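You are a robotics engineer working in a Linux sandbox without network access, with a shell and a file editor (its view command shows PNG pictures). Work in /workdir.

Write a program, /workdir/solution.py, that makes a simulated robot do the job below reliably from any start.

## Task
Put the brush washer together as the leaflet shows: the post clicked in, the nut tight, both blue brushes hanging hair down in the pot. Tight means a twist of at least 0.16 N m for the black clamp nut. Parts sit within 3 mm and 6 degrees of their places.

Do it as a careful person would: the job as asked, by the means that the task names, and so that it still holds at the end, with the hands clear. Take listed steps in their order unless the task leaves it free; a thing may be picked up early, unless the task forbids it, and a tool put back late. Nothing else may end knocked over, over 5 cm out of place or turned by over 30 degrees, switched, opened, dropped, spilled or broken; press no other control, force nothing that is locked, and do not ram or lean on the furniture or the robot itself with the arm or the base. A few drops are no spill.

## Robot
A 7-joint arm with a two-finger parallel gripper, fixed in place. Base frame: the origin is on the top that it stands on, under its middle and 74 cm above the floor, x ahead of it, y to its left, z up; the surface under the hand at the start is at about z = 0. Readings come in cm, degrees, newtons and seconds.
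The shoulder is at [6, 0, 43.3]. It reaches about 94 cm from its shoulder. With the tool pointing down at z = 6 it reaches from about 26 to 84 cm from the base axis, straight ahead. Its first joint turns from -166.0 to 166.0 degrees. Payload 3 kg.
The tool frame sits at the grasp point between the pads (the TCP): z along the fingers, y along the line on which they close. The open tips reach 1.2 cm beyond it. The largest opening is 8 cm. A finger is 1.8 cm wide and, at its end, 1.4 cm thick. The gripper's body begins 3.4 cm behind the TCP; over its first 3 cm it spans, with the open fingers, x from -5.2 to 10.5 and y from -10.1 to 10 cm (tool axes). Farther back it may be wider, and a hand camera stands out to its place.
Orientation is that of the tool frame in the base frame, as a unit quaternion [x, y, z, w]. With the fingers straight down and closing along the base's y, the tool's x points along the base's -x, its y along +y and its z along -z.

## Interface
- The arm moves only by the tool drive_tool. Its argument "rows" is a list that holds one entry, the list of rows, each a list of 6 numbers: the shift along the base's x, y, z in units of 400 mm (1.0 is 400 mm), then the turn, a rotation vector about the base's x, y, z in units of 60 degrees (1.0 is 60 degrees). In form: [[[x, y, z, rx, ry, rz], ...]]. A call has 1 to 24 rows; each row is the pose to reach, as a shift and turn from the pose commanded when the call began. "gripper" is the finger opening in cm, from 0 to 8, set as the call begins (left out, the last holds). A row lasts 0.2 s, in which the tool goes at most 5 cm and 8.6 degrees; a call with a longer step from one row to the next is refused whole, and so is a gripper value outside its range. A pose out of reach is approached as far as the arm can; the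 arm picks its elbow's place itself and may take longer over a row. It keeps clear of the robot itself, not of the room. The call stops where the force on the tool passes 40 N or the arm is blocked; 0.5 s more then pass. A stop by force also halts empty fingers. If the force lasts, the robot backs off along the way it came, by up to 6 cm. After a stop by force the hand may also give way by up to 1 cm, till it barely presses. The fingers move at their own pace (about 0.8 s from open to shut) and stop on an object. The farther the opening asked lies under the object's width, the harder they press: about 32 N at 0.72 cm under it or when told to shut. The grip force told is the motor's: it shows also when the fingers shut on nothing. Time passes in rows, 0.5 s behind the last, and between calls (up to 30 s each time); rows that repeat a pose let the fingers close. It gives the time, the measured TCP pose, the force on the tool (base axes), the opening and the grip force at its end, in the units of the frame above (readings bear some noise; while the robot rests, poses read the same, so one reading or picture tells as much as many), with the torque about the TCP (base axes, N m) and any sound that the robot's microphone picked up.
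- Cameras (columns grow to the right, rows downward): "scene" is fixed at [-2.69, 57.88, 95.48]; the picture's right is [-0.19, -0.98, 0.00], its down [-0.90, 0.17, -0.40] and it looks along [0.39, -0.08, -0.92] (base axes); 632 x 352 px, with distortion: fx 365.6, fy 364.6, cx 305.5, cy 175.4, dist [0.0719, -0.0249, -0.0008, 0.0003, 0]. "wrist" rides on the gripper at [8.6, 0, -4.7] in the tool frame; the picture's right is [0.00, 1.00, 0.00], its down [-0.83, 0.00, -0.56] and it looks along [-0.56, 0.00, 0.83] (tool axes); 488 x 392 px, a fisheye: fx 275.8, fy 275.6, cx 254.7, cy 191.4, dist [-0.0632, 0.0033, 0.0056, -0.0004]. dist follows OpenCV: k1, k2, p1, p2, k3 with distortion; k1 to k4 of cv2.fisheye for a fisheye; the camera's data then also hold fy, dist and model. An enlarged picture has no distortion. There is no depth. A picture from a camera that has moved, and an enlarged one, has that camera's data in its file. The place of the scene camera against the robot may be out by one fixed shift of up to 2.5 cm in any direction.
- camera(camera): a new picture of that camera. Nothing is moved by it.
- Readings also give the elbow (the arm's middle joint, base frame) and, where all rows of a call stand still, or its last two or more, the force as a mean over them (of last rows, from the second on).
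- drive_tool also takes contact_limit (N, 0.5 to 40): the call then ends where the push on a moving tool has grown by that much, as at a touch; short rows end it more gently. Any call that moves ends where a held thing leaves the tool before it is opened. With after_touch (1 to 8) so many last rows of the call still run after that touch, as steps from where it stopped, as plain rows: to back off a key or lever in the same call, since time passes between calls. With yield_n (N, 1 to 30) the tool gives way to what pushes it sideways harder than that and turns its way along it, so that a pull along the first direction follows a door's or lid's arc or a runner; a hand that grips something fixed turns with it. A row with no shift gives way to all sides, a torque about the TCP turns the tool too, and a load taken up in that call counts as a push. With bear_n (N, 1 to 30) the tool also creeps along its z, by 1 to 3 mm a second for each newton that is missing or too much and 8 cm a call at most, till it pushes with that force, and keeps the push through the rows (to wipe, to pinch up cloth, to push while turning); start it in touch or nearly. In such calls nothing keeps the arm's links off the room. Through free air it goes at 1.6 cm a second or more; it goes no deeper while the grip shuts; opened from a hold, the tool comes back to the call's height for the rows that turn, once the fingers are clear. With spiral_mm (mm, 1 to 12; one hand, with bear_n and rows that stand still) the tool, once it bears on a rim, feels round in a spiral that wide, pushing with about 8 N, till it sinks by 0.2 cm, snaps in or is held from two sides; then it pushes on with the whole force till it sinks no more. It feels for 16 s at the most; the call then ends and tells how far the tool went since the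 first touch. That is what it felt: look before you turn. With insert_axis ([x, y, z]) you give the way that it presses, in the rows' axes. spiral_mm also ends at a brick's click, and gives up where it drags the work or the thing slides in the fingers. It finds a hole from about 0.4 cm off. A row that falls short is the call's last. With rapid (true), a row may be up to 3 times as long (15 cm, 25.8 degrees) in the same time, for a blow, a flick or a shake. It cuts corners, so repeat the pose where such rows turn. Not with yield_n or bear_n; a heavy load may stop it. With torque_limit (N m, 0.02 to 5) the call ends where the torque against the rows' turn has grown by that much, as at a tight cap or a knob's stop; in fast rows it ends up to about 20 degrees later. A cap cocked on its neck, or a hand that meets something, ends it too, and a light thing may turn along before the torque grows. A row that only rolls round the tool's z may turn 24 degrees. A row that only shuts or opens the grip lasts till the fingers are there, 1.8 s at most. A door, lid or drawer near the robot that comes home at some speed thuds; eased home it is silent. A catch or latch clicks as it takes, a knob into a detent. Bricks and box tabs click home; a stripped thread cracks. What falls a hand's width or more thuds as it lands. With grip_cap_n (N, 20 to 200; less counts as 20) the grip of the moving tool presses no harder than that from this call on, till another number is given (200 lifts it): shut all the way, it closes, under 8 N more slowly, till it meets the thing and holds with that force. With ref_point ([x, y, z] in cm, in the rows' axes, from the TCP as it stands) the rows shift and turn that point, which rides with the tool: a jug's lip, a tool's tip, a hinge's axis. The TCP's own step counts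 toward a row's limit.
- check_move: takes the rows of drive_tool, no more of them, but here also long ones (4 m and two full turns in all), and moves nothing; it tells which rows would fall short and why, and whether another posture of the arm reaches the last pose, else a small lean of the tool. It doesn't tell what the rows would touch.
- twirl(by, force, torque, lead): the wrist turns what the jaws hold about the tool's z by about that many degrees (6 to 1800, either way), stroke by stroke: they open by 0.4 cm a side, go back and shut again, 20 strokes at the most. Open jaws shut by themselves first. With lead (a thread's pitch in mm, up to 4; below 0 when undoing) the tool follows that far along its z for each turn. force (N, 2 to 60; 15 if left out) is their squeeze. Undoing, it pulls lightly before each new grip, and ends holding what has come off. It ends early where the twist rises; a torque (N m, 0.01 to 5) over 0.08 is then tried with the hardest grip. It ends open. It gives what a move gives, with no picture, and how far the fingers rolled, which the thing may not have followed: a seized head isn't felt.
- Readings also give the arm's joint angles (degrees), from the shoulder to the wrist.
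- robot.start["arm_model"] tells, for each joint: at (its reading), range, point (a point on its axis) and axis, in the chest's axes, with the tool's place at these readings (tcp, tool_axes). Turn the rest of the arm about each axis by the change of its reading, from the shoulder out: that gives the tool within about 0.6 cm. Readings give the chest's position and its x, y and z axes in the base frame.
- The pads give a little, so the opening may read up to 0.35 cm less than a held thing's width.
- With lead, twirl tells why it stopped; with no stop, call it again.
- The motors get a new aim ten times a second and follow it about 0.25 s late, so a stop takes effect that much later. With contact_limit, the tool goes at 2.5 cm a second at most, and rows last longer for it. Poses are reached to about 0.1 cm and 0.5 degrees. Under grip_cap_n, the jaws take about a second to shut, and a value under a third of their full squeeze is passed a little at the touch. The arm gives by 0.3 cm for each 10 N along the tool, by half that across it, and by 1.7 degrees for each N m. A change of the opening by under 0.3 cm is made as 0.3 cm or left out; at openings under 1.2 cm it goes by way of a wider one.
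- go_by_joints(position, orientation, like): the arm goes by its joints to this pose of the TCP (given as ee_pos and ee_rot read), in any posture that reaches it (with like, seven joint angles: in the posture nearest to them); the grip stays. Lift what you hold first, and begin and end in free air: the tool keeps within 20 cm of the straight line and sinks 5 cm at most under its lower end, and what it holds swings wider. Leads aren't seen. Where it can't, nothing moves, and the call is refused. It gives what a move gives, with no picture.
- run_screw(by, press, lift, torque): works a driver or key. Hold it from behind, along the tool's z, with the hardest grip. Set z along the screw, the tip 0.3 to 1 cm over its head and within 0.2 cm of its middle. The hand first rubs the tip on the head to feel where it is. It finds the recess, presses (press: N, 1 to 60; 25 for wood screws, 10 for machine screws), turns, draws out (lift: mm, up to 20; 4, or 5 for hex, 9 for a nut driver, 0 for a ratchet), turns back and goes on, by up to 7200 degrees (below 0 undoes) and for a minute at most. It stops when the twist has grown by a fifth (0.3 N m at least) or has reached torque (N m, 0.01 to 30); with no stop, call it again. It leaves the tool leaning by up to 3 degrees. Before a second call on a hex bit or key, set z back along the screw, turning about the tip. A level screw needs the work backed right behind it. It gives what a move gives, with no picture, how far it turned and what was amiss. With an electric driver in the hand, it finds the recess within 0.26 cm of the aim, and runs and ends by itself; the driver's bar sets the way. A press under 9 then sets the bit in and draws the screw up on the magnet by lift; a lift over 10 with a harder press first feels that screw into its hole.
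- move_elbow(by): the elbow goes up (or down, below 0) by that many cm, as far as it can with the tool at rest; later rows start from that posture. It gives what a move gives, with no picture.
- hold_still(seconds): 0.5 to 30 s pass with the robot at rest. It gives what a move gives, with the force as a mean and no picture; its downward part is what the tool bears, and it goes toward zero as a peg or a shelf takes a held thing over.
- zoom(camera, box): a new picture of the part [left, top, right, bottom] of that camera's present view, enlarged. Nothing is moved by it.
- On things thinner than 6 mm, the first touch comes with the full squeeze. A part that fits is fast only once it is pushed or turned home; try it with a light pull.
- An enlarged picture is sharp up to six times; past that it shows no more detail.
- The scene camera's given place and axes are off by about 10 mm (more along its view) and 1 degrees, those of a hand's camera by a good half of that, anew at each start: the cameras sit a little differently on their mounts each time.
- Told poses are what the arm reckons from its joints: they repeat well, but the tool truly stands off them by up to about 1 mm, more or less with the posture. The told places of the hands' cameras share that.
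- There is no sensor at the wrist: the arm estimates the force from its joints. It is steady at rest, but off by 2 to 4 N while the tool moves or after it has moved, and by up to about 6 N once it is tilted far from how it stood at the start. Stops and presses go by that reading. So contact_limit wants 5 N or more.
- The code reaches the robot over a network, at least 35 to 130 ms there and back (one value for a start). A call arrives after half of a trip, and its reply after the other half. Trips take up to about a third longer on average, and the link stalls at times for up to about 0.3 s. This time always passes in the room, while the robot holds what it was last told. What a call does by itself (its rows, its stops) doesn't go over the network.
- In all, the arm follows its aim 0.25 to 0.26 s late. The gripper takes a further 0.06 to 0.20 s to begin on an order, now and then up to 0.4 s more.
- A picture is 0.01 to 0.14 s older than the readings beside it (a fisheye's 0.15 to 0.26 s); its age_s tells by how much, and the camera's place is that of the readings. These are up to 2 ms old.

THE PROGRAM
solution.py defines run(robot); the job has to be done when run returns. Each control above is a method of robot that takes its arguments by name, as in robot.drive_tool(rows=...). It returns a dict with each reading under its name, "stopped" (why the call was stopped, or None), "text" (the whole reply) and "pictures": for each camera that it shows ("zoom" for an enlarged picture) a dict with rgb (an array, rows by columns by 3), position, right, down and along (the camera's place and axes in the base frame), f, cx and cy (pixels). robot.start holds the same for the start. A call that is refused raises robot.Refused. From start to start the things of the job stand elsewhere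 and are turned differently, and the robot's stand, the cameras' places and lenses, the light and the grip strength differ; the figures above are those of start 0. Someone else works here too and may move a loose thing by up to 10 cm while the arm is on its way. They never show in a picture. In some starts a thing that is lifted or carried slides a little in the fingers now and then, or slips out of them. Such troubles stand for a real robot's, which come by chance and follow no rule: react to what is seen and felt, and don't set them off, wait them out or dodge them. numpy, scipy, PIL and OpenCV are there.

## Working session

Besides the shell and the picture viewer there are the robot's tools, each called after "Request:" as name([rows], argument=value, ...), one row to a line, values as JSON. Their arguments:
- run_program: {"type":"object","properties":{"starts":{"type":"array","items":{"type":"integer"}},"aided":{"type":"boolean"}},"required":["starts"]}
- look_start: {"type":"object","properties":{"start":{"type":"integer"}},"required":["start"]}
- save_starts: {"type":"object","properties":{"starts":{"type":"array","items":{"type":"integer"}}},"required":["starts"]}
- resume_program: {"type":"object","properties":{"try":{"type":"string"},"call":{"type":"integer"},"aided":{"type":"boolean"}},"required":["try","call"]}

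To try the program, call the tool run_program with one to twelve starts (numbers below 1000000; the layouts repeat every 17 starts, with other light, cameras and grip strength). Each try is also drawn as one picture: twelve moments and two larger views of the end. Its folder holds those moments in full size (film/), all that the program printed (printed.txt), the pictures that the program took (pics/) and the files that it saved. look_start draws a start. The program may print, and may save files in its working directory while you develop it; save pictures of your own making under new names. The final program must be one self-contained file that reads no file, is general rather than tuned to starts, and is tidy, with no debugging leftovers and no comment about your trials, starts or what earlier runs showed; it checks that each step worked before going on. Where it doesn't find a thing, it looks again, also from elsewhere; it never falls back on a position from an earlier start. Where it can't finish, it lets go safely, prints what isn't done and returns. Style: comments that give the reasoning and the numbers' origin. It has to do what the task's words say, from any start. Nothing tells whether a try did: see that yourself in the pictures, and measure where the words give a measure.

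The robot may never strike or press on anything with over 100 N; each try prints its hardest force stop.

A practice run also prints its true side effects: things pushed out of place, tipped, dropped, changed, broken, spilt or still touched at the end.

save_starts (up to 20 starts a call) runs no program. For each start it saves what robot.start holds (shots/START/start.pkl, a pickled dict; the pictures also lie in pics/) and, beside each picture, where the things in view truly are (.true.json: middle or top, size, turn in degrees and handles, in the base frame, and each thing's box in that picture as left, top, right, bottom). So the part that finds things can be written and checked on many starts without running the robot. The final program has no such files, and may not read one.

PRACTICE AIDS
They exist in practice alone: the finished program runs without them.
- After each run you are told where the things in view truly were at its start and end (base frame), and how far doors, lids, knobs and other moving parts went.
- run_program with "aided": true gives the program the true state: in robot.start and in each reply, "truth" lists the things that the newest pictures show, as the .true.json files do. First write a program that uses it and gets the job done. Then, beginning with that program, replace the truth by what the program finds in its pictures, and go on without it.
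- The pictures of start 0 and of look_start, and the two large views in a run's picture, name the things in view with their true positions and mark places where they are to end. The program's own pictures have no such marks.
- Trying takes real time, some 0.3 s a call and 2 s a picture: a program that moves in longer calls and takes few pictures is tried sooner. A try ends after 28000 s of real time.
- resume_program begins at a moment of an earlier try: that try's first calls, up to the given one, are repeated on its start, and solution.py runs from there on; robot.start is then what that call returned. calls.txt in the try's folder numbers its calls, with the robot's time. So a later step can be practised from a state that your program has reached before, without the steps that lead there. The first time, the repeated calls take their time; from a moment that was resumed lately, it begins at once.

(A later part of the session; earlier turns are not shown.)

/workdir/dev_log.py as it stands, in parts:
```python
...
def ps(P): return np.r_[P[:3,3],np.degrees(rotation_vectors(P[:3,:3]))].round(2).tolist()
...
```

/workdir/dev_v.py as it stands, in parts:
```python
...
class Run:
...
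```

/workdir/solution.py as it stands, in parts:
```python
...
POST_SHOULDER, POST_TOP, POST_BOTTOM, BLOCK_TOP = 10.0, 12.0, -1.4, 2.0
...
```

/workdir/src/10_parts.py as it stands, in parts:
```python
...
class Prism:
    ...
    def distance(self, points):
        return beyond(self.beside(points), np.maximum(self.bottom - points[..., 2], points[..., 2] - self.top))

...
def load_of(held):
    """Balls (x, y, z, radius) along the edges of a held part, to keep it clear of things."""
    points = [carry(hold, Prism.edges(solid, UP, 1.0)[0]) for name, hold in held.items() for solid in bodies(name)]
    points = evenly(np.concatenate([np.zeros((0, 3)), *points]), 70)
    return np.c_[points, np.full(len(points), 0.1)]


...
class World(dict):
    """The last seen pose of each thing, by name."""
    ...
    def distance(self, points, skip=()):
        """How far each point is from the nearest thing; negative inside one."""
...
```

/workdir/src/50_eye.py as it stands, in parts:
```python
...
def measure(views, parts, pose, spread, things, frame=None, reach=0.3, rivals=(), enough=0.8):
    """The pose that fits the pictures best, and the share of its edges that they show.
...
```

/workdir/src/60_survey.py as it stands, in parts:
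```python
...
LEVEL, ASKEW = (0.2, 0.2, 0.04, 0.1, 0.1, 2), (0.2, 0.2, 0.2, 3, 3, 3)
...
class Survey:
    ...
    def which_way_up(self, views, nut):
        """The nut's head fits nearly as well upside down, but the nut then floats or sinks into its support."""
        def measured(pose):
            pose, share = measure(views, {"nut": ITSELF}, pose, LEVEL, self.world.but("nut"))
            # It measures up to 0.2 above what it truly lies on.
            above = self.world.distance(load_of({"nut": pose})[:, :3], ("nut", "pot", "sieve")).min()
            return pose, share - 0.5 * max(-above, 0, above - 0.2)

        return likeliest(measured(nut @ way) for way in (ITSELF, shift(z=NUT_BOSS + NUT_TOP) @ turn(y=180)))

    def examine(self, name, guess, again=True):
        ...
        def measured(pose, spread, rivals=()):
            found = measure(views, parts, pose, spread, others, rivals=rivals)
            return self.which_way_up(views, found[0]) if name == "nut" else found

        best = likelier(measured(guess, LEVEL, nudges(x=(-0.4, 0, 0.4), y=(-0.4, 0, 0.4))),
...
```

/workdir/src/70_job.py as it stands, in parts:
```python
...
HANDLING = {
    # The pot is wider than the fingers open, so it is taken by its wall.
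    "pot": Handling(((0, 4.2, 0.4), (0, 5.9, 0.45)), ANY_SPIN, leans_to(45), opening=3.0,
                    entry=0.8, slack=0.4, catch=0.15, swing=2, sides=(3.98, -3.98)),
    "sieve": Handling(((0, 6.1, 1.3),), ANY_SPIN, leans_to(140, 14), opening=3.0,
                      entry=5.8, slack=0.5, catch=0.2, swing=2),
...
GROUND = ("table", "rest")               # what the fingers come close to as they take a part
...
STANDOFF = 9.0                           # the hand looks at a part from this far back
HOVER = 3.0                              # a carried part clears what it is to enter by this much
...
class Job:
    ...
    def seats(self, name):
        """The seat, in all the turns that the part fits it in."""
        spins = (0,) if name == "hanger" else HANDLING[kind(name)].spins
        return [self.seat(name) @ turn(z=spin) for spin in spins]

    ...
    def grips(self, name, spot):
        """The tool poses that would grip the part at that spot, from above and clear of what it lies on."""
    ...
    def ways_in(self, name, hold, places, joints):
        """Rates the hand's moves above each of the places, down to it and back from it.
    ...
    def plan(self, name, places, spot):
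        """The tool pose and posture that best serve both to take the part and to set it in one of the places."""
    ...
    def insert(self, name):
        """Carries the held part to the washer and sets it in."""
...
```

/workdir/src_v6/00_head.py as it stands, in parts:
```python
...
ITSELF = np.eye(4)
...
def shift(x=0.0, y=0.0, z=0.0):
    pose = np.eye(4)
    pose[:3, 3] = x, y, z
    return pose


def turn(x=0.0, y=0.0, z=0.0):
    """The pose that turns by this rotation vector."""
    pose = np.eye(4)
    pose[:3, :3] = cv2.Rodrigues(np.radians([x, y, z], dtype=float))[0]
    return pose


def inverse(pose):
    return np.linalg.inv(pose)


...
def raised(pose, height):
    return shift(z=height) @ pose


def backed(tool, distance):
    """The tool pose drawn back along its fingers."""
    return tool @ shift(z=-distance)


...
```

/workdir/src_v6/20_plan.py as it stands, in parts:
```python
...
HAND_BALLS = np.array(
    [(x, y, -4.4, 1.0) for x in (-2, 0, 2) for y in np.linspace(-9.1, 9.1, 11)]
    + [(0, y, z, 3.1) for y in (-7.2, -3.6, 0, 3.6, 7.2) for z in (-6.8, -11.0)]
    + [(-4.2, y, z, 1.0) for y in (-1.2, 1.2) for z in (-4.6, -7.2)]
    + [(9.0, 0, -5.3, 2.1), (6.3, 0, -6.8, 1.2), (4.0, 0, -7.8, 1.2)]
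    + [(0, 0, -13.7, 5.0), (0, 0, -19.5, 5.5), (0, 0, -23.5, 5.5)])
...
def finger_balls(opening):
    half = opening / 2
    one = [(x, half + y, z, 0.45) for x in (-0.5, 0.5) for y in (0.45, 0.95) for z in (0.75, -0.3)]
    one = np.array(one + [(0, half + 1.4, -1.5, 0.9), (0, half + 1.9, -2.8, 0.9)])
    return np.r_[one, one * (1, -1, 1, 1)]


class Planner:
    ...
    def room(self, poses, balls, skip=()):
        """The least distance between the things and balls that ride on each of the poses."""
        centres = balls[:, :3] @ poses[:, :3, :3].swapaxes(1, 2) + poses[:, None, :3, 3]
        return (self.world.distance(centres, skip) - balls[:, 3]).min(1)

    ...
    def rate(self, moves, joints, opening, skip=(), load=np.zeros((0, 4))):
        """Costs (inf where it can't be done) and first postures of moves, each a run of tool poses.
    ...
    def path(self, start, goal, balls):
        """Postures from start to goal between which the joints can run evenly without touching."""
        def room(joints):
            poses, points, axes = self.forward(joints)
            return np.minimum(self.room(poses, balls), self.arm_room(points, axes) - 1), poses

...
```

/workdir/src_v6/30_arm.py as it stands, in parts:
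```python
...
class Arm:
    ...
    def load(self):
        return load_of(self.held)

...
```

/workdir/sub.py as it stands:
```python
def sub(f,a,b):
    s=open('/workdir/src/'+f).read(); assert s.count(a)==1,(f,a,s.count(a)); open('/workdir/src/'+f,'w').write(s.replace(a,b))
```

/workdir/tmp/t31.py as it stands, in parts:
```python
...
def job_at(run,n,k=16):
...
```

```bash
cd /workdir; for s in 308 305; do python ev.py 031_start$s 0-9999 | awk '/DROP nut/{p=1} p' | grep -v ' try \| foot \| vantage\| bias\| sight\| near\|\[\] \[\]' | head -18 | cut -c1-140; echo; done; python ev.py 031_start300 0-9999 | awk '/DROP nut/{p=1} p' | grep -v ' try \| vantage\| bias\| sight\|\[\] \[\]' | head -44 | cut -c1-140
```

```text
263 v95 DROP nut  H(-0.06 0.02 -0.09) t0
266 v95 setback the nut slipped out of the fingers 
266 v95 == nut 1 
300 v106 examine nut 0.58 [0.17 0.12 1.5 -6.9 -176.08 -4.62] 
300 v106 plan nut [3.4] [[0.04 0.03 0.05 0.0 -0.0 60.0]] 
312 v110 width nut 2.54 [-1.5   0.55  1.14]  H(0.33 0.03 -0.17) t180
319 v114 hold nut 0.4 0.53 2.54 [0.1 0.0 -0.12 0.03 -1.82 -0.0]  H(0.32 -0.01 -0.35) t180
319 v114 slip nut [0.1 0.0 -0.12 0.03 -1.82 -0.0]  H(0.32 -0.01 -0.35) t180
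326 v116 hold nut 0.4 0.5 2.54 [-0.08 -0.0 0.04 0.1 -0.15 0.0]  H(0.33 0.08 -0.32) t177
330 v118 hold nut 0.4 0.5 2.54 [-0.1 -0.0 0.05 0.12 -0.3 0.0]  H(0.37 0.07 -0.33) t177
333 v119 lower True 0.44 [0.0 0.03 -0.44 -0.06 -0.01 -0.05] [-0.9 -0.3  0.8]  F(0.10 0.13 -0.13)
333 v119 miss nut 0.03 0.44 
335 v119 plan nut [8.4] [[-0.0 0.0 -0.34 31.29 -18.07 116.78]] 
350 v123 width nut 2.69 [-0.41  0.08 -0.48]  H(-0.04 -0.00 -0.02) t180
357 v127 hold nut 0.73 0.78 2.69 [-0.02 0.01 0.02 -0.12 0.14 0.07]  H(-0.03 0.05 -0.07) t180
363 v129 hold nut 0.73 0.72 2.69 [-0.02 0.0 0.01 0.03 -0.07 -0.02]  H(-0.07 0.04 -0.10) t90
367 v131 hold nut 0.73 0.73 2.69 [-0.02 -0.0 0.01 -0.05 -0.24 0.03]  H(-0.07 0.03 -0.10) t90
370 v132 lower True 0.14 [0.12 -0.03 -0.07 -0.12 -0.24 0.44] [-1.8  2.9  1.2]  F(-0.02 0.03 -0.43)

472 v168 DROP nut  H(-0.00 -0.06 -0.03) t11
475 v168 setback the nut slipped out of the fingers 
475 v168 == nut 1 
508 v178 examine nut 0.49 [0.07 0.06 1.52 -0.17 175.62 -1.28] 
522 v184 examine nut 0.55 [2.31 -0.75 6.89 8.2 -2.01 179.17] 
536 v189 examine nut 0.52 [-0.0 0.02 0.06 -0.11 0.08 -0.98] 
536 v189 setback the nut can't be gripped where it is 
536 v189 == nut 2 
568 v199 examine nut 0.56 [-0.0 -0.0 -0.01 -0.11 0.08 -1.04] 
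568 v199 setback the nut can't be gripped where it is 
568 v199 == nut 3 
600 v209 examine nut 0.56 [-0.01 0.0 -0.0 -0.12 0.07 -1.07] 
600 v209 setback the nut can't be gripped where it is 
600 v209 == nut 4 
632 v219 examine nut 0.55 [0.01 0.01 0.02 -0.09 0.08 -0.86] 
646 v225 examine nut 0.54 [1.9 -1.77 6.9 -8.52 2.01 -179.31] 
660 v230 examine nut 0.61 [-0.06 -0.03 0.03 -2.68 4.72 -15.48] 
660 v230 setback the nut can't be gripped where it is 

384 v137 DROP nut  H(-0.06 0.07 -0.07) t0
387 v137 setback the nut slipped out of the fingers 
387 v137 == nut 1 
405 v142 foot 0.71 [0.03 -0.04 -0.01 -0.0 -0.0 -0.09]  F(0.13 -0.06 -0.22)
416 v146 examine nut 0.56 [0.04 0.03 1.53 0.05 179.99 0.01] 
416 v146 plan nut [4.2] [[-0.0 0.0 -0.11 -39.0 10.45 145.55]] 
427 v150 near nut 0.57 0.61 [-0.03 0.02 -0.07 -0.0 0.0 -0.0] 
429 v150 width nut 2.57 [ 0.26  0.03 -0.43]  H(0.15 0.14 -0.20) t180
436 v154 hold nut 0.5 0.61 2.57 [0.12 0.02 -0.09 0.0 1.33 0.0]  H(0.30 0.08 -0.29) t180
436 v154 slip nut [0.12 0.02 -0.09 0.0 1.33 0.0]  H(0.30 0.08 -0.29) t180
442 v156 hold nut 0.5 0.56 2.52 [-0.04 -0.0 -0.01 -0.01 0.41 -0.01]  H(0.30 -0.05 -0.30) t179
446 v158 hold nut 0.5 0.51 2.52 [-0.03 -0.0 -0.01 -0.0 0.3 -0.0]  H(0.32 -0.07 -0.32) t179
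447 v159 foot 0.85 [-0.07 0.07 0.01 0.0 -0.0 0.05]  H(0.32 -0.07 -0.32) t179 F(0.05 -0.12 -0.17)
449 v159 lower True 0.4 [0.21 -0.02 -0.34 0.04 -0.35 -0.26] [0.5 1.  0.1]  F(0.05 -0.12 -0.17)
449 v159 miss nut 0.03 0.4 
451 v159 plan nut [7.7] [[0.0 0.0 -0.34 23.51 -23.51 87.75]] 
462 v163 near nut 0.69 0.67 [-0.0 0.12 -0.07 0.02 0.02 0.01] 
464 v163 width nut 2.64 [-0.99 -0.87  2.08]  H(0.04 0.02 -0.10) t180
471 v167 hold nut 0.62 0.68 2.64 [-0.03 -0.0 0.02 -0.09 0.39 0.05]  H(0.00 0.01 -0.14) t180
478 v169 hold nut 0.62 0.64 2.64 [-0.05 -0.01 0.01 -0.07 -2.37 0.03]  H(0.01 -0.02 -0.02) t90
482 v171 hold nut 0.62 0.57 2.64 [-0.04 0.01 0.02 -0.04 -0.08 0.02]  H(0.03 -0.02 -0.06) t90
483 v172 foot 0.79 [0.06 0.05 -0.04 -0.0 0.0 -0.06]  H(0.03 -0.02 -0.06) t90 F(0.01 -0.06 -0.23)
485 v172 lower True 0.11 [0.1 -0.11 -0.04 -0.37 0.24 0.2] [ 3.1 -0.2 -2.3]  F(0.01 -0.06 -0.23)
485 v172 miss nut 0.1 0.11 
487 v172 plan nut [7.1] [[0.0 0.02 1.55 69.28 -69.28 69.28]] 
494 v174 setback the nut has moved 
494 v174 == nut 2 
512 v179 foot 0.79 [0.02 -0.18 -0.01 -0.0 -0.0 0.1]  F(0.19 -0.06 -0.13)
540 v188 examine nut 0.81 [11.69 0.01 -2.82 0.0 -23.48 0.0] 
553 v194 examine nut 0.67 [0.05 0.08 0.04 -0.05 -1.99 -0.0] 
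553 v194 plan nut [6.3] [[-0.0 0.0 1.55 69.28 -69.28 69.28]] 
564 v198 near nut 0.7 0.66 [0.01 0.06 0.04 0.03 -0.19 -0.0] 
566 v198 width nut 2.52 [-0.28  0.37 -0.44]  H(0.08 -0.00 -0.18) t90
569 v200 miss nut 23.31 -9.33  H(0.07 -0.01 -0.18) t90
573 v202 hold nut 0.61 0.71 2.52 [0.11 0.0 -0.04 0.0 -1.37 -0.0]  H(0.25 -0.05 -0.25) t90
573 v202 slip nut [0.11 0.0 -0.04 0.0 -1.37 -0.0]  H(0.25 -0.05 -0.25) t90
579 v204 hold nut 0.61 0.79 2.52 [-0.17 -0.0 0.26 -0.0 0.16 0.03]  H(0.11 -0.02 -0.23) t3
579 v204 slip nut [-0.17 -0.0 0.26 -0.0 0.16 0.03]  H(0.11 -0.02 -0.23) t3
580 v205 foot 0.86 [-0.03 0.17 -0.11 0.0 -0.0 -0.02]  H(0.11 -0.02 -0.23) t3 F(0.02 -0.07 -0.14)
585 v207 hold nut 0.61 0.76 2.52 [0.04 0.0 -0.02 -0.0 0.21 -0.03]  H(0.07 0.01 -0.22) t3
589 v209 hold nut 0.61 0.79 2.52 [0.03 0.0 -0.02 -0.0 0.29 0.01]  H(0.16 0.05 -0.27) t3
591 v209 lower True 1.16 [1.16 -0.01 0.04 -0.23 0.04 0.23] [ 0.5 -3.1 -4.2]  H(0.12 0.07 -0.27) t3 F(0.02 -0.07 -0.14)
591 v209 miss nut 0.03 1.16  H(0.12 0.07 -0.27) t3
595 v211 hold nut 0.61 0.79 2.52 [0.04 0.0 -0.02 -0.0 0.2 0.01]  H(0.12 0.05 -0.27) t3
```

```bash
cd /workdir; python ev.py 031_start308 370-410 | cut -c1-140; cat > tmp/t64.py <<'E'
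import sys; sys.path.insert(0,'tmp')
from t31 import *
g=Job.plan.__globals__; g['say']=lambda *a:None
for run,n in (('031_start308',372),('031_start305',536)):
  J,R=job_at(run,n); J.mounted.pop('nut',None); w=J.world; name='nut'; how=HANDLING[name]; pl=J.planner
  print(run,w['nut'].round(2)[:3],ps(inverse(w['block'])@w['nut'])[:3],ps(inverse(w['foot'])@w['nut'])[:3])
  for spot in how.spots:
    for t in J.grips(name,spot)[:8]:
        mv=np.array([backed(t,STANDOFF),t,raised(t,how.entry+HOVER)])
        c,po=pl.rate([mv],J.arm.joints,how.opening,(name,*GROUND))
        pose=w.pop(name); c2=J.ways_in(name,inverse(t)@pose,w['foot']@J.seats(name),po[0])[0]; w[name]=pose
        print(spot[1],t[:3,2].round(2),t[:3,0].round(2),'hand',pl.room(mv,HAND_BALLS).round(1),'fing',pl.room(mv,finger_balls(how.opening),(name,*GROUND)).round(2),c.round(1),round(c2,1))
E
python tmp/t64.py; python ev.py 031_start300 591-760 | grep -v ' try \| vantage\| bias\| sight\|\[\] \[\]' | head -24 | cut -c1-140
```

```text
# 031_start308 table -0.04
370 v132 lower True 0.14 [0.12 -0.03 -0.07 -0.12 -0.24 0.44] [-1.8  2.9  1.2]  F(-0.02 0.03 -0.43)
370 v132 miss nut 0.03 0.14 
372 v132 plan nut [] [] 
372 v132 plan nut [] [] 
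372 v132 plan nut [] [] 
372 v132 plan nut [] [] 
372 v132 plan nut [] [] 
372 v132 plan nut [] [] 
372 v132 plan nut [] [] 
372 v132 setback the nut can't be gripped where it is 
372 v132 == nut 2 
390 v137 foot 0.84 [0.03 -0.06 -0.0 0.0 0.0 0.2]  F(0.04 0.00 -0.23)
404 v143 try nut 0.65 [-0.32 -0.12 0.02 1.25 -2.2 -0.0] 
404 v143 examine nut 0.65 [-0.32 -0.12 0.02 1.25 -2.2 -0.0] 
404 v143 plan nut [] [] 
404 v143 plan nut [] [] 
404 v143 plan nut [] [] 
404 v143 plan nut [] [] 
404 v143 plan nut [] [] 
404 v143 plan nut [] [] 
404 v143 plan nut [] [] 
404 v143 setback the nut can't be gripped where it is 
404 v143 == nut 3 
031_start308 [[ 0.23  0.13  0.96 10.26]
 [ 0.84  0.48 -0.26 36.01]
 [-0.5   0.87 -0.    3.42]] [-0.011 -0.026  3.466] [-14.432  -3.812   3.466]
1.55 [ 0.68 -0.18 -0.71] [-0.68  0.19 -0.7 ] hand [ 5.1 -1.  -0.5] fing [6.96 0.33 3.35] [inf] inf
1.55 [ 0.48 -0.13 -0.87] [-0.84  0.23 -0.5 ] hand [ 3.6 -0.8 -1.2] fing [5.81 0.31 3.4 ] [inf] inf
1.55 [ 0.25 -0.06 -0.97] [-0.93  0.26 -0.25] hand [ 2.7 -1.6 -1.4] fing [4.46 0.24 3.1 ] [inf] inf
1.55 [-0.    0.01 -1.  ] [-0.96  0.26  0.  ] hand [ 2.1 -1.7 -1.5] fing [2.86 0.25 2.71] [inf] 4.0
1.55 [-0.25  0.07 -0.96] [-0.93  0.25  0.26] hand [ 2.2 -1.7 -1.7] fing [3.17 0.27 2.26] [inf] 3.1
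1.55 [-0.48  0.14 -0.86] [-0.83  0.23  0.5 ] hand [ 2.6 -1.4 -1.4] fing [4.64 0.31 1.91] [inf] 2.3
1.55 [-0.68  0.19 -0.7 ] [-0.68  0.18  0.71] hand [ 2.9 -0.9 -1.3] fing [6.01 0.32 2.36] [inf] 1.7
1.55 [-0.68  0.19 -0.7 ] [ 0.68 -0.18 -0.71] hand [ 2.9 -1.1 -1.3] fing [6.01 0.32 2.36] [inf] 1.2
0.6 [ 0.68 -0.18 -0.71] [-0.68  0.19 -0.7 ] hand [ 5.4 -1.   0.4] fing [7.09 0.29 3.94] [inf] inf
0.6 [ 0.48 -0.13 -0.87] [-0.84  0.23 -0.5 ] hand [ 4.3 -0.2 -0.7] fing [6.38 0.28 3.99] [inf] inf
0.6 [ 0.25 -0.06 -0.97] [-0.93  0.26 -0.25] hand [ 3.1 -1.  -1.4] fing [5.03 0.23 3.63] [inf] inf
0.6 [-0.    0.01 -1.  ] [-0.96  0.26  0.  ] hand [ 2.  -1.4 -1.1] fing [3.43 0.25 3.22] [inf] 4.3
0.6 [-0.25  0.07 -0.96] [-0.93  0.25  0.26] hand [ 2.1 -2.2 -1.8] fing [2.58 0.23 2.83] [inf] 3.2
0.6 [-0.48  0.14 -0.86] [-0.83  0.23  0.5 ] hand [ 2.2 -1.2 -1.7] fing [4.03 0.28 2.43] [inf] 2.5
0.6 [-0.68  0.19 -0.7 ] [-0.68  0.18  0.71] hand [ 2.4 -1.5 -1.3] fing [5.43 0.29 2.07] [inf] 2.4
0.6 [-0.68  0.19 -0.7 ] [ 0.68 -0.18 -0.71] hand [ 2.4 -1.5 -1.3] fing [5.43 0.29 2.07] [inf] 1.7
031_start305 [[-1.   -0.01  0.09 47.97]
 [-0.01  1.    0.02 21.62]
 [-0.09  0.02 -1.    1.32]] [-6.445  6.002  1.45 ] [0.403 7.66  1.45 ]
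0.6 [ 0.09  0.02 -1.  ] [1.   0.01 0.09] hand [ 1.9 -1.6 -2.3] fing [3.94 1.01 2.15] [inf] inf
0.6 [ 0.35  0.02 -0.94] [0.94 0.   0.35] hand [ 3.7 -0.3 -0.8] fing [5.66 0.85 1.98] [inf] inf
0.6 [ 0.58  0.02 -0.82] [ 0.82 -0.    0.58] hand [ 6.2 -1.6  0.8] fing [5.64 0.74 1.87] [inf] inf
0.6 [ 0.77  0.02 -0.64] [ 0.64 -0.01  0.77] hand [ 4.2 -1.7  2.4] fing [4.   0.68 1.81] [inf] inf
0.6 [-0.64  0.01 -0.77] [ 0.77  0.02 -0.64] hand [-2.2 -5.3 -3.1] fing [-1.09  0.61  0.93] [inf] inf
0.6 [-0.42  0.01 -0.91] [ 0.91  0.02 -0.42] hand [-1.2 -3.5 -2. ] fing [-1.12  0.97  1.63] [inf] inf
0.6 [-0.17  0.02 -0.99] [ 0.99  0.02 -0.17] hand [-0.3 -2.4 -1. ] fing [1.35 1.03 2.07] [inf] inf
0.6 [ 0.09  0.02 -1.  ] [1.   0.01 0.09] hand [ 1.9 -1.6 -2.3] fing [3.94 1.01 2.15] [inf] inf
# 031_start300 table 0.00
591 v209 lower True 1.16 [1.16 -0.01 0.04 -0.23 0.04 0.23] [ 0.5 -3.1 -4.2]  H(0.12 0.07 -0.27) t3 F(0.02 -0.07 -0.14)
591 v209 miss nut 0.03 1.16  H(0.12 0.07 -0.27) t3
595 v211 hold nut 0.61 0.79 2.52 [0.04 0.0 -0.02 -0.0 0.2 0.01]  H(0.12 0.05 -0.27) t3
597 v211 lower True 1.18 [1.18 -0.13 0.04 0.29 -0.23 -0.07] [ 1.3 -3.8 -3.7]  H(0.14 0.05 -0.27) t3 F(0.02 -0.07 -0.14)
597 v211 miss nut 0.13 1.18  H(0.14 0.05 -0.27) t3
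601 v213 hold nut 0.61 0.79 2.52 [0.03 0.0 -0.02 -0.0 0.32 0.02]  H(0.13 0.04 -0.29) t3
603 v213 lower True 1.19 [1.19 0.22 -0.02 -0.05 0.34 -0.03] [ 0.6 -5.2 -2.6]  H(0.16 0.09 -0.26) t3 F(0.02 -0.07 -0.14)
603 v213 miss nut 0.22 1.19  H(0.16 0.09 -0.26) t3
607 v215 hold nut 0.61 0.79 2.52 [0.05 0.0 -0.03 -0.0 0.1 0.01]  H(0.15 0.09 -0.28) t3
609 v215 lower True 1.2 [1.2 -0.1 0.19 -0.0 0.28 0.02] [ 1.3 -4.9 -3.3]  H(0.16 -0.00 -0.22) t3 F(0.02 -0.07 -0.14)
609 v215 miss nut 0.2 1.2  H(0.16 -0.00 -0.22) t3
613 v217 hold nut 0.61 0.8 2.52 [0.02 0.0 -0.01 -0.0 0.29 0.02]  H(0.14 -0.00 -0.22) t3
615 v217 lower True 0.73 [0.74 0.02 -0.18 0.01 -0.52 -0.03] [ 2.1 -5.4 -1.8]  F(0.02 -0.07 -0.14)
615 v217 miss nut 0.21 0.73 
619 v217 twirl 0.0 the jaws are shut, and hold nothing 0.43 [0.62 0.07 0.3 -0.55 0.88 0.85] 
619 v217 setback the nut could not be turned (the jaws are shut, and hold nothing) 
619 v217 == nut 3 
639 v222 foot 0.4 [-0.01 -0.04 -0.01 -0.0 -0.0 -0.21]  F(-1.78 -0.67 -13.14)
653 v228 foot 0.29 [0.01 -0.05 -0.01 0.0 -0.0 0.0]  F(-1.78 -0.67 -13.14)
653 v228 examine nut 0.4 [1.09 -3.07 0.64 -3.4 -0.75 25.31] 
666 v234 examine nut 0.48 [-5.44 -5.23 12.31 0.0 -86.95 0.0] 
678 v239 foot 0.76 [0.94 -1.82 0.07 0.0 -0.0 13.37]  F(0.15 0.00 0.23)
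678 v239 examine nut 0.19 [0.07 -0.0 1.76 -0.0 -179.59 -0.01] 
```

```bash
cd /workdir; cat > tmp/t65.py <<'E'
import sys; sys.path.insert(0,'.')
from ev import *
FLIP=shift(z=1.75)@turn(y=180)
for r in sorted(glob.glob('runs/02[67]_*'))+['runs/031_start304','runs/031_start310','runs/030_start307']:
    R=Run(r[5:]); last=None; keep=None
    for e in R.log:
        if e[0]=='measure' and 'nut' in e[2]: last=e
        if e[0]=='say' and e[1].startswith('examine nut'): keep=last
    views=[R.V[i] for i in keep[1]]; first=[m for m in R.log if m[0]=='measure' and m[1]==keep[1] and 'nut' in m[2]][0]
    W=World(); W.update(keep[5]); W.table=R.table; o=''
    for p in (first[8][0],first[8][0]@FLIP):
        q,s=measure(views,{'nut':ITSELF},p,LEVEL,keep[5])
        a=W.distance(load_of({'nut':q})[:,:3],('nut','pot','sieve')).min()
        o+=' | %.2f low %.2f -> %.2f'%(s,a,s-.5*max(-a,0,a-.2))
    print(r[-3:],o)
E
python tmp/t65.py
```

```text
200  | 0.71 low -0.15 -> 0.64 | 0.42 low 0.17 -> 0.42
201  | 0.72 low -0.19 -> 0.63 | 0.52 low 0.15 -> 0.52
202  | 0.69 low -0.17 -> 0.61 | 0.47 low 0.16 -> 0.47
203  | 0.64 low -0.13 -> 0.58 | 0.46 low 0.18 -> 0.46
204  | 0.71 low -0.16 -> 0.63 | 0.43 low 0.17 -> 0.43
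205  | 0.71 low -0.16 -> 0.63 | 0.43 low 0.17 -> 0.43
206  | 0.70 low -0.16 -> 0.62 | 0.49 low 0.16 -> 0.49
207  | 0.72 low -0.16 -> 0.64 | 0.45 low 0.17 -> 0.45
208  | 0.75 low -0.17 -> 0.66 | 0.47 low 0.15 -> 0.47
209  | 0.71 low -0.14 -> 0.65 | 0.42 low 0.17 -> 0.42
210  | 0.72 low -0.14 -> 0.65 | 0.55 low 0.17 -> 0.55
211  | 0.62 low -0.14 -> 0.55 | 0.45 low 0.18 -> 0.45
212  | 0.66 low -0.14 -> 0.59 | 0.42 low 0.19 -> 0.42
213  | 0.69 low -0.17 -> 0.61 | 0.43 low 0.15 -> 0.43
214  | 0.69 low -0.16 -> 0.61 | 0.40 low 0.17 -> 0.40
215  | 0.72 low -0.16 -> 0.64 | 0.48 low 0.15 -> 0.48
216  | 0.67 low -0.15 -> 0.60 | 0.48 low 0.17 -> 0.48
217  | 0.70 low -0.15 -> 0.63 | 0.43 low 0.16 -> 0.43
222  | 0.73 low -0.16 -> 0.65 | 0.48 low 0.17 -> 0.48
304  | 0.71 low -0.17 -> 0.62 | 0.52 low 0.15 -> 0.52
310  | 0.69 low -0.18 -> 0.60 | 0.46 low 0.14 -> 0.46
307  | 0.70 low -0.14 -> 0.63 | 0.44 low 0.18 -> 0.44
```

```bash
cd /workdir; python - <<'E'
from sub import sub
sub('60_survey.py','''            return self.which_way_up(views, found[0]) if name == "nut" else found
''','''            return self.which_way_up(views, found[0]) if name == "nut" and pose[2, 3] < POST_SHOULDER else found
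''')
sub('60_survey.py','''        """The nut's head fits nearly as well upside down, but the nut then floats or sinks into its support."""
''','''        """A fallen nut's head fits nearly as well the wrong way up, but the nut then floats or sinks in."""
''')
E
rm -rf src_v7; cp -r src src_v7; sh mk.sh; tail -2 solution.py
```

```text
    except Exception as e: say(traceback.format_exc()); print(repr(e))
    say('cpu',round(time.process_time()-t0)); dump(robot.job.eye,robot.job.world)
```

Request:
run_program(starts=[500,501,502,503,504,505,506,507,508,509,510,511], aided=true)

```text
start 500: the program ran to its end; ended at 971 s after 569 calls; force stops 1, the hardest at 47 N; side effects: none; picture: runs/032_start500/film.png
truly, at the start (base frame, cm): brush washer foot middle [71.3, 16.4, 0.9], turned -82.0 degrees; steel rinsing pot middle [55.6, 53.5, 3.0], turned 89.0 degrees; rinsing sieve middle [56.6, 18.7, 3.5], turned 159.0 degrees; red brush hanger middle [31.0, 20.4, 0.5], turned 13.0 degrees; blue wash brush middle [72.5, 35.4, 1.6], turned 97.0 degrees; blue wash brush middle [71.9, 40.1, 1.6], turned 97.0 degrees; square washer post middle [43.7, 27.2, 7.3], turned -14.0 degrees; black clamp nut middle [50.8, 35.2, 0.7], turned 153.0 degrees; leaflet middle [14.5, 44.6, 13.3], turned -12.0 degrees; small peg block middle [43.7, 27.2, 1.0], turned -14.0 degrees
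truly, at the end (base frame, cm): brush washer foot middle [71.3, 16.4, 0.9], turned -82.0 degrees; steel rinsing pot middle [71.7, 14.0, 4.0], turned 37.0 degrees; rinsing sieve middle [71.6, 13.9, 4.9], turned 133.0 degrees; red brush hanger middle [71.0, 17.9, 12.3], turned -83.0 degrees; blue wash brush middle [73.5, 14.3, 12.8], turned 97.0 degrees; blue wash brush middle [69.5, 13.8, 12.8], turned 85.0 degrees; square washer post middle [70.5, 21.9, 7.1], turned 8.0 degrees; black clamp nut middle [70.5, 21.9, 13.5], turned 117.0 degrees
Setback: the pot is not between the fingers.
Setback: the sieve slipped out of the fingers.
Setback: the arm refused its way (it found no way there; nothing moved).
The brush washer is put together.

start 501: the program ran to its end; ended at 776 s after 491 calls; force stops 0; side effects: none; picture: runs/032_start501/film.png
truly, at the start (base frame, cm): brush washer foot middle [29.3, 51.1, 0.9], turned -166.0 degrees; steel rinsing pot middle [6.4, 46.6, 3.0], turned -93.0 degrees; rinsing sieve middle [55.6, 35.0, 3.5], turned 65.0 degrees; red brush hanger middle [35.4, 73.3, 0.5], turned -106.0 degrees; blue wash brush middle [29.4, 30.0, 1.6], turned 21.0 degrees; blue wash brush middle [33.9, 31.7, 1.6], turned 21.0 degrees; square washer post middle [17.6, 66.8, 7.3], turned -83.0 degrees; black clamp nut middle [13.8, 56.4, 0.7], turned -100.0 degrees; double brush rest middle [31.9, 30.3, 0.8], turned -69.0 degrees
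truly, at the end (base frame, cm): brush washer foot middle [29.3, 51.1, 0.9], turned -166.0 degrees; steel rinsing pot middle [26.9, 50.5, 4.0], turned -139.0 degrees; rinsing sieve middle [26.8, 50.5, 4.9], turned 108.0 degrees; red brush hanger middle [30.7, 51.4, 12.3], turned -166.0 degrees; blue wash brush middle [26.4, 52.3, 12.8], turned 14.0 degrees; blue wash brush middle [27.4, 48.7, 12.8], turned 104.0 degrees; square washer post middle [34.6, 52.4, 7.1], turned -76.0 degrees; black clamp nut middle [34.6, 52.4, 13.5], turned -123.0 degrees
Setback: the pot has moved.
The brush washer is put together.

start 502: the program ran to its end; ended at 812 s after 541 calls; force stops 0; side effects: none; picture: runs/032_start502/film.png
truly, at the start (base frame, cm): brush washer foot middle [49.2, 23.9, 0.9], turned -7.0 degrees; steel rinsing pot middle [64.1, 4.7, 3.0], turned -165.0 degrees; rinsing sieve middle [81.9, 7.0, 3.5], turned -5.0 degrees; red brush hanger middle [18.8, 24.4, 0.5], turned -32.0 degrees; blue wash brush middle [66.5, 36.1, 1.6], turned 69.0 degrees; blue wash brush middle [68.2, 40.5, 1.6], turned 69.0 degrees; square washer post middle [32.9, 19.4, 7.3], turned -21.0 degrees; black clamp nut middle [34.5, 11.1, 0.7], turned -174.0 degrees
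truly, at the end (base frame, cm): brush washer foot middle [49.2, 23.9, 0.9], turned -7.0 degrees; steel rinsing pot middle [51.8, 23.6, 4.0], turned -142.0 degrees; rinsing sieve middle [51.7, 23.6, 4.9], turned 18.0 degrees; red brush hanger middle [10.0, 23.2, 0.5], turned -28.0 degrees; blue wash brush middle [66.5, 36.1, 1.6], turned 69.0 degrees; blue wash brush middle [68.2, 40.5, 1.6], turned 69.0 degrees; square washer post middle [43.8, 24.6, 7.1], turned -7.0 degrees; black clamp nut middle [34.5, 11.1, 0.7], turned -174.0 degrees; leaflet middle [22.4, 46.8, 13.3], turned -1.0 degrees
Setback: the hanger is not between the fingers.
Setback: the hanger can't be gripped where it is.
Setback: the hanger can't be gripped where it is.
Setback: the hanger can't be gripped where it is.
Setback: the hanger can't be gripped where it is.
Setback: the hanger can't be gripped where it is.
Setback: the hanger can't be gripped where it is.
Setback: the hanger can't be gripped where it is.
Setback: the hanger can't be gripped where it is.
Setback: the hanger can't be gripped where it is.
Not done: hanger, nut, brush 1, brush 2 not mounted.

start 503: the program ran to its end; ended at 783 s after 498 calls; force stops 0; side effects: none; picture: runs/032_start503/film.png
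truly, at the start (base frame, cm): brush washer foot middle [20.4, 47.3, 0.9], turned 162.0 degrees; steel rinsing pot middle [7.1, 31.8, 3.0], turned -73.0 degrees; rinsing sieve middle [41.7, 32.3, 3.5], turned -136.0 degrees; red brush hanger middle [5.2, 76.0, 0.5], turned -63.0 degrees; blue wash brush middle [24.4, 27.8, 1.6], turned -24.0 degrees; blue wash brush middle [28.8, 25.9, 1.6], turned -24.0 degrees; square washer post middle [3.0, 62.4, 7.3], turned -117.0 degrees; black clamp nut middle [16.2, 61.1, 0.7], turned -178.0 degrees; double brush rest middle [26.3, 26.3, 0.8], turned -114.0 degrees
truly, at the end (base frame, cm): brush washer foot middle [20.4, 47.2, 0.9], turned 162.0 degrees; steel rinsing pot middle [18.0, 48.0, 4.0], turned -90.0 degrees; rinsing sieve middle [18.0, 48.0, 4.9], turned -169.0 degrees; red brush hanger middle [21.8, 46.8, 12.3], turned 161.0 degrees; blue wash brush middle [17.5, 46.3, 12.8], turned -7.0 degrees; blue wash brush middle [18.7, 50.0, 12.8], turned -19.0 degrees; square washer post middle [25.6, 45.5, 7.1], turned -108.0 degrees; black clamp nut middle [25.6, 45.5, 13.5], turned 131.0 degrees
Setback: the sieve slipped out of the fingers.
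The brush washer is put together.

start 504: the program ran to its end; ended at 822 s after 492 calls; force stops 0; side effects: none; picture: runs/032_start504/film.png
truly, at the start (base frame, cm): brush washer foot middle [52.1, 17.9, 0.9], turned 82.0 degrees; steel rinsing pot middle [29.7, 9.4, 3.0], turned 115.0 degrees; rinsing sieve middle [45.3, 2.1, 3.5], turned -107.0 degrees; red brush hanger middle [77.1, 28.0, 0.5], turned -151.0 degrees; blue wash brush middle [48.9, -9.2, 1.6], turned -21.0 degrees; blue wash brush middle [53.4, -10.9, 1.6], turned -21.0 degrees; square washer post middle [59.0, 34.1, 7.3], turned -162.0 degrees; black clamp nut middle [72.8, 39.0, 0.7], turned 46.0 degrees; double brush rest middle [50.9, -10.6, 0.8], turned -111.0 degrees; leaflet middle [85.9, 9.2, 13.3], turned -138.0 degrees
truly, at the end (base frame, cm): brush washer foot middle [52.1, 17.8, 0.9], turned 82.0 degrees; steel rinsing pot middle [52.5, 20.4, 4.0], turned -18.0 degrees; rinsing sieve middle [52.4, 20.4, 4.9], turned -85.0 degrees; red brush hanger middle [51.9, 16.4, 12.3], turned 81.0 degrees; blue wash brush middle [54.6, 20.0, 12.8], turned -102.0 degrees; blue wash brush middle [50.7, 20.6, 12.8], turned -100.0 degrees; square washer post middle [51.3, 12.4, 7.1], turned 171.0 degrees; black clamp nut middle [51.3, 12.4, 13.5], turned 22.0 degrees
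Setback: the pot has moved.
The brush washer is put together.

start 505: the program ran to its end; ended at 931 s after 582 calls; force stops 0; side effects: none; picture: runs/032_start505/film.png
truly, at the start (base frame, cm): brush washer foot middle [52.6, 17.7, 0.9], turned -96.0 degrees; steel rinsing pot middle [54.5, 35.8, 3.0], turned -170.0 degrees; rinsing sieve middle [79.7, 0.4, 3.5], turned -68.0 degrees; red brush hanger middle [28.7, -0.5, 0.5], turned -8.0 degrees; blue wash brush middle [81.6, 15.8, 1.6], turned 74.0 degrees; blue wash brush middle [83.0, 20.5, 1.6], turned 74.0 degrees; square washer post middle [42.0, 1.1, 7.3], turned -13.0 degrees; black clamp nut middle [31.6, 11.5, 0.7], turned 126.0 degrees; small peg block middle [42.0, 1.1, 1.0], turned -13.0 degrees
truly, at the end (base frame, cm): brush washer foot middle [52.6, 17.7, 0.9], turned -95.0 degrees; steel rinsing pot middle [52.4, 15.2, 4.0], turned 149.0 degrees; rinsing sieve middle [52.4, 15.3, 4.9], turned -44.0 degrees; red brush hanger middle [52.7, 19.2, 12.3], turned -96.0 degrees; blue wash brush middle [50.3, 15.5, 12.8], turned 85.0 degrees; blue wash brush middle [54.2, 15.1, 12.8], turned 101.0 degrees; square washer post middle [53.1, 23.2, 7.1], turned -5.0 degrees; black clamp nut middle [53.1, 23.2, 13.5], turned 10.0 degrees
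Setback: the pot slipped out of the fingers.
Setback: the brush 1 can't be brought to its place as it is held.
Setback: the brush 1 can't be brought to its place as it is held.
Setback: the brush 1 can't be brought to its place as it is held.
The brush washer is put together.

start 506: the program ran to its end; ended at 753 s after 466 calls; force stops 0; side effects: none; picture: runs/032_start506/film.png
truly, at the start (base frame, cm): brush washer foot middle [13.8, 49.8, 0.9], turned 94.0 degrees; steel rinsing pot middle [15.9, 31.7, 3.0], turned -89.0 degrees; rinsing sieve middle [-0.5, 39.9, 3.5], turned 155.0 degrees; red brush hanger middle [1.5, 74.7, 0.5], turned -85.0 degrees; blue wash brush middle [34.6, 36.2, 1.6], turned 36.0 degrees; blue wash brush middle [38.5, 39.1, 1.6], turned 36.0 degrees; square washer post middle [6.4, 64.3, 7.3], turned -84.0 degrees; black clamp nut middle [25.4, 67.2, 0.7], turned -55.0 degrees; double brush rest middle [36.9, 37.2, 0.8], turned -54.0 degrees
truly, at the end (base frame, cm): brush washer foot middle [13.7, 49.7, 0.9], turned 94.0 degrees; steel rinsing pot middle [13.6, 52.2, 4.0], turned -85.0 degrees; rinsing sieve middle [13.5, 52.3, 4.9], turned 129.0 degrees; red brush hanger middle [13.9, 48.3, 12.3], turned 93.0 degrees; blue wash brush middle [15.6, 52.4, 12.8], turned 175.0 degrees; blue wash brush middle [11.6, 52.1, 12.8], turned 4.0 degrees; square washer post middle [14.1, 44.2, 7.1], turned -86.0 degrees; black clamp nut middle [14.1, 44.2, 13.5], turned -71.0 degrees
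The brush washer is put together.

start 507: the program ran to its end; ended at 813 s after 479 calls; force stops 0; side effects: none; picture: runs/032_start507/film.png
truly, at the start (base frame, cm): brush washer foot middle [46.8, -25.2, 0.9], turned -159.0 degrees; steel rinsing pot middle [28.2, -10.7, 3.0], turned -41.0 degrees; rinsing sieve middle [24.8, -24.6, 3.5], turned 159.0 degrees; red brush hanger middle [74.6, -21.8, 0.5], turned -155.0 degrees; blue wash brush middle [20.4, -34.6, 1.6], turned -75.0 degrees; blue wash brush middle [21.7, -39.2, 1.6], turned -75.0 degrees; square washer post middle [50.0, -9.2, 7.3], turned 161.0 degrees; black clamp nut middle [61.1, -35.7, 0.7], turned -71.0 degrees; double brush rest middle [20.5, -37.0, 0.8], turned -165.0 degrees
truly, at the end (base frame, cm): brush washer foot middle [46.8, -25.2, 0.9], turned -159.0 degrees; steel rinsing pot middle [44.6, -26.2, 4.0], turned -19.0 degrees; rinsing sieve middle [44.6, -26.1, 4.9], turned -180.0 degrees; red brush hanger middle [48.2, -24.7, 12.3], turned -160.0 degrees; blue wash brush middle [45.2, -27.9, 12.8], turned 20.0 degrees; blue wash brush middle [43.8, -24.2, 12.8], turned 19.0 degrees; square washer post middle [52.0, -23.3, 7.1], turned 111.0 degrees; black clamp nut middle [52.0, -23.3, 13.5], turned -65.0 degrees
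Setback: the pot has moved.
The brush washer is put together.

start 508: the program ran to its end; ended at 756 s after 455 calls; force stops 0; side effects: none; picture: runs/032_start508/film.png
truly, at the start (base frame, cm): brush washer foot middle [48.8, 16.3, 0.9], turned 100.0 degrees; steel rinsing pot middle [51.5, -2.2, 3.0], turned 23.0 degrees; rinsing sieve middle [78.3, 6.2, 3.5], turned -18.0 degrees; red brush hanger middle [19.8, 8.4, 0.5], turned -1.0 degrees; blue wash brush middle [73.9, 22.9, 1.6], turned 90.0 degrees; blue wash brush middle [73.9, 27.7, 1.6], turned 90.0 degrees; square washer post middle [35.9, 12.6, 7.3], turned 17.0 degrees; black clamp nut middle [61.3, 26.3, 0.7], turned -79.0 degrees; small peg block middle [35.9, 12.6, 1.0], turned 17.0 degrees
truly, at the end (base frame, cm): brush washer foot middle [48.7, 16.3, 0.9], turned 100.0 degrees; steel rinsing pot middle [48.3, 18.7, 4.0], turned 63.0 degrees; rinsing sieve middle [48.3, 18.7, 4.9], turned 24.0 degrees; red brush hanger middle [49.0, 14.8, 12.3], turned 99.0 degrees; blue wash brush middle [50.3, 19.0, 12.8], turned -111.0 degrees; blue wash brush middle [46.5, 18.5, 12.8], turned -22.0 degrees; square washer post middle [49.7, 10.8, 7.1], turned 10.0 degrees; black clamp nut middle [49.7, 10.8, 13.5], turned -119.0 degrees
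The brush washer is put together.

start 509: the program ran to its end; ended at 792 s after 487 calls; force stops 0; side effects: none; picture: runs/032_start509/film.png
truly, at the start (base frame, cm): brush washer foot middle [55.5, 22.2, 0.9], turned 97.0 degrees; steel rinsing pot middle [54.1, 41.5, 3.0], turned 26.0 degrees; rinsing sieve middle [87.6, 23.1, 3.5], turned 155.0 degrees; red brush hanger middle [30.4, 37.8, 0.5], turned -37.0 degrees; blue wash brush middle [70.9, 35.1, 1.6], turned 90.0 degrees; blue wash brush middle [70.9, 39.9, 1.6], turned 90.0 degrees; square washer post middle [39.3, 19.9, 7.3], turned -35.0 degrees; black clamp nut middle [30.1, 13.9, 0.7], turned -50.0 degrees; small peg block middle [39.3, 19.9, 1.0], turned -35.0 degrees
truly, at the end (base frame, cm): brush washer foot middle [55.5, 22.2, 0.9], turned 97.0 degrees; steel rinsing pot middle [55.2, 24.6, 4.0], turned 2.0 degrees; rinsing sieve middle [55.3, 24.7, 4.9], turned -48.0 degrees; red brush hanger middle [55.7, 20.7, 12.3], turned 96.0 degrees; blue wash brush middle [57.3, 24.9, 12.8], turned -79.0 degrees; blue wash brush middle [53.3, 24.4, 12.8], turned -36.0 degrees; square washer post middle [56.1, 16.7, 7.1], turned 7.0 degrees; black clamp nut middle [56.1, 16.7, 13.5], turned 177.0 degrees
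The brush washer is put together.

start 510: the program ran to its end; ended at 746 s after 433 calls; force stops 0; side effects: none; picture: runs/032_start510/film.png
truly, at the start (base frame, cm): brush washer foot middle [25.0, 48.1, 0.9], turned 15.0 degrees; steel rinsing pot middle [23.1, 23.1, 3.0], turned -81.0 degrees; rinsing sieve middle [52.4, 37.2, 3.5], turned -28.0 degrees; red brush hanger middle [29.5, 77.6, 0.5], turned -120.0 degrees; blue wash brush middle [39.2, 23.1, 1.6], turned 7.0 degrees; blue wash brush middle [44.0, 23.7, 1.6], turned 7.0 degrees; square washer post middle [25.1, 62.0, 7.3], turned -62.0 degrees; black clamp nut middle [39.4, 71.6, 0.7], turned -122.0 degrees; small peg block middle [25.1, 62.0, 1.0], turned -62.0 degrees
truly, at the end (base frame, cm): brush washer foot middle [25.0, 48.2, 0.9], turned 15.0 degrees; steel rinsing pot middle [27.4, 48.8, 4.0], turned -4.0 degrees; rinsing sieve middle [27.4, 48.8, 4.9], turned -14.0 degrees; red brush hanger middle [23.6, 47.8, 12.3], turned 15.0 degrees; blue wash brush middle [26.8, 50.8, 12.8], turned 164.0 degrees; blue wash brush middle [27.9, 46.9, 12.8], turned 105.0 degrees; square washer post middle [19.7, 46.8, 7.1], turned -75.0 degrees; black clamp nut middle [19.7, 46.8, 13.5], turned 101.0 degrees
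The brush washer is put together.

start 511: the program ran to its end; ended at 748 s after 445 calls; force stops 0; side effects: none; picture: runs/032_start511/film.png
truly, at the start (base frame, cm): brush washer foot middle [19.8, 51.2, 0.9], turned -47.0 degrees; steel rinsing pot middle [21.5, 33.5, 3.0], turned -10.0 degrees; rinsing sieve middle [26.9, 22.1, 3.5], turned -123.0 degrees; red brush hanger middle [14.8, 79.9, 0.5], turned -98.0 degrees; blue wash brush middle [36.8, 27.8, 1.6], turned 0.0 degrees; blue wash brush middle [41.6, 27.9, 1.6], turned 0.0 degrees; square washer post middle [23.2, 68.0, 7.3], turned -117.0 degrees; black clamp nut middle [31.9, 69.7, 0.7], turned 61.0 degrees; double brush rest middle [39.2, 27.2, 0.8], turned -90.0 degrees; small peg block middle [23.2, 68.0, 1.0], turned -117.0 degrees
truly, at the end (base frame, cm): brush washer foot middle [19.8, 51.2, 0.9], turned -47.0 degrees; steel rinsing pot middle [21.6, 49.4, 4.0], turned 4.0 degrees; rinsing sieve middle [21.6, 49.4, 4.9], turned -109.0 degrees; red brush hanger middle [18.8, 52.3, 12.3], turned -47.0 degrees; blue wash brush middle [22.9, 50.7, 12.8], turned 132.0 degrees; blue wash brush middle [20.0, 48.1, 12.8], turned 123.0 degrees; square washer post middle [16.0, 55.2, 7.1], turned -137.0 degrees; black clamp nut middle [16.0, 55.2, 13.5], turned 57.0 degrees
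The brush washer is put together.
```

```bash
cd /workdir; python score.py '032*' | cut -c1-110; python ev.py 032_start502 170-260 | grep -v ' try \| foot ' | head -20 | cut -c1-140; python - <<'E'
import sys; sys.path.insert(0,'.')
from ev import *
d=load('032_start500'); S=[]
for e in d['log']:
    if e[0]=='say': S.append(e[1][:100])
    if e[0]=='call' and e[4].get('stopped') and '40' in e[4]['stopped']+str(e[4].get('text',''))[:0] or (e[0]=='call' and e[4].get('stopped') and 'asked' not in e[4]['stopped']): print(e[1],e[2],e[3],e[4]['stopped'][:150],e[4]['ee_pos'],S[-3:])
E
```

```text
032_500 ok   pot 0.09 sie 0.05 pos 0.07 han 0.12 nut 0.09 y-1 b 0.17 b 0.24 971s cpu 182 | the pot is not betw
032_501 ok   pot 0.03 sie 0.07 pos 0.04 han 0.05 nut 0.06 y0 b 0.13 b 0.16 776s cpu 117 | the pot has moved | 
032_502 BAD  pot 0.12 sie 0.02 pos 0.06 han 39.58 nut 20.73 y-21 b 21.17/90 b 24.75/90 812s cpu 205 | the hang
032_503 ok   pot 0.04 sie 0.04 pos 0.02 han 0.05 nut 0.05 y-1 b 0.25 b 0.14 782s cpu 108 | the sieve slipped o
032_504 ok   pot 0.13 sie 0.13 pos 0.05 han 0.03 nut 0.07 y-1 b 0.17 b 0.23 822s cpu 124 | the pot has moved |
032_505 ok   pot 0.02 sie 0.09 pos 0.04 han 0.07 nut 0.06 y-1 b 0.15 b 0.19 930s cpu 134 | the pot slipped out
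032_506 ok   pot 0.07 sie 0.11 pos 0.03 han 0.11 nut 0.06 y-1 b 0.10 b 0.08 752s cpu 83 |  | brush
032_507 ok   pot 0.17 sie 0.13 pos 0.10 han 0.06 nut 0.11 y-1 b 0.07 b 0.07 812s cpu 117 | the pot has moved |
032_508 ok   pot 0.07 sie 0.07 pos 0.10 han 0.10 nut 0.12 y-1 b 0.14 b 0.22 756s cpu 89 |  | hanger
032_509 ok   pot 0.08 sie 0.11 pos 0.09 han 0.07 nut 0.10 y-1 b 0.13 b 0.10 791s cpu 82 |  | hanger brush brus
032_510 ok   pot 0.05 sie 0.05 pos 0.02 han 0.03 nut 0.05 y0 b 0.11 b 0.05 745s cpu 90 |  | hanger
032_511 ok   pot 0.10 sie 0.10 pos 0.06 han 0.05 nut 0.08 y0 b 0.08 b 0.11 748s cpu 82 |  | hanger hanger
# 032_start502 table -0.14
186 v68 examine post 0.67 [0.0 0.01 0.08 -0.03 0.04 -0.29] 
186 v68 == hanger 0 
186 v68 plan hanger [5.4] [[7.95 -0.0 1.64 -0.0 -150.0 -0.0]] 
193 v70 sight hanger 0.85 [0.21 0.05 0.07 -0.01 -0.01 -0.24] 
198 v72 near hanger 0.44 0.02 [0.01 -0.0 0.02 -0.01 0.01 0.01] 
198 v72 setback the hanger is not between the fingers 
198 v72 == hanger 1 
236 v83 examine hanger 0.61 [-6.94 -5.97 0.01 0.08 -0.09 4.11] 
254 v89 examine hanger 0.84 [0.08 -0.03 0.01 0.02 0.0 0.23] 
254 v89 plan hanger [] [] 
254 v89 plan hanger [] [] 
254 v89 plan hanger [] [] 
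254 v89 plan hanger [] [] 
254 v89 setback the hanger can't be gripped where it is 
254 v89 == hanger 2 
162 drive_tool {} stopped in row 5: the held thing left the tool; the commanded pose is now the measured one [56.62, 18.66, 9.68] ['near sieve 0.8 0.76 [0.0, -0.0, -0.0, 0.01, -0.06, -0.02]', 'width sieve 1.38 [ 0.38 -0.89  0.88]', 'bias 0.75 [-0.02, 0.01, -0.01, -0.22, -0.02, -0.0]']
283 drive_tool {} stopped in row 3: the force on the tool passed its limit at 47 N (the readings are from after the stop); the commanded pose is now the measured one [70.75, 21.78, 11.1] ['foot 0.89 [-0.01, -0.0, 0.03, -0.0, -0.0, -0.04]', 'lower True 0.18 [-0.03, 0.04, -0.18, 0.21, 0.36, -0.08] [ 2.1 -0.5  1. ]', 'miss post 0.02 0.18']
```

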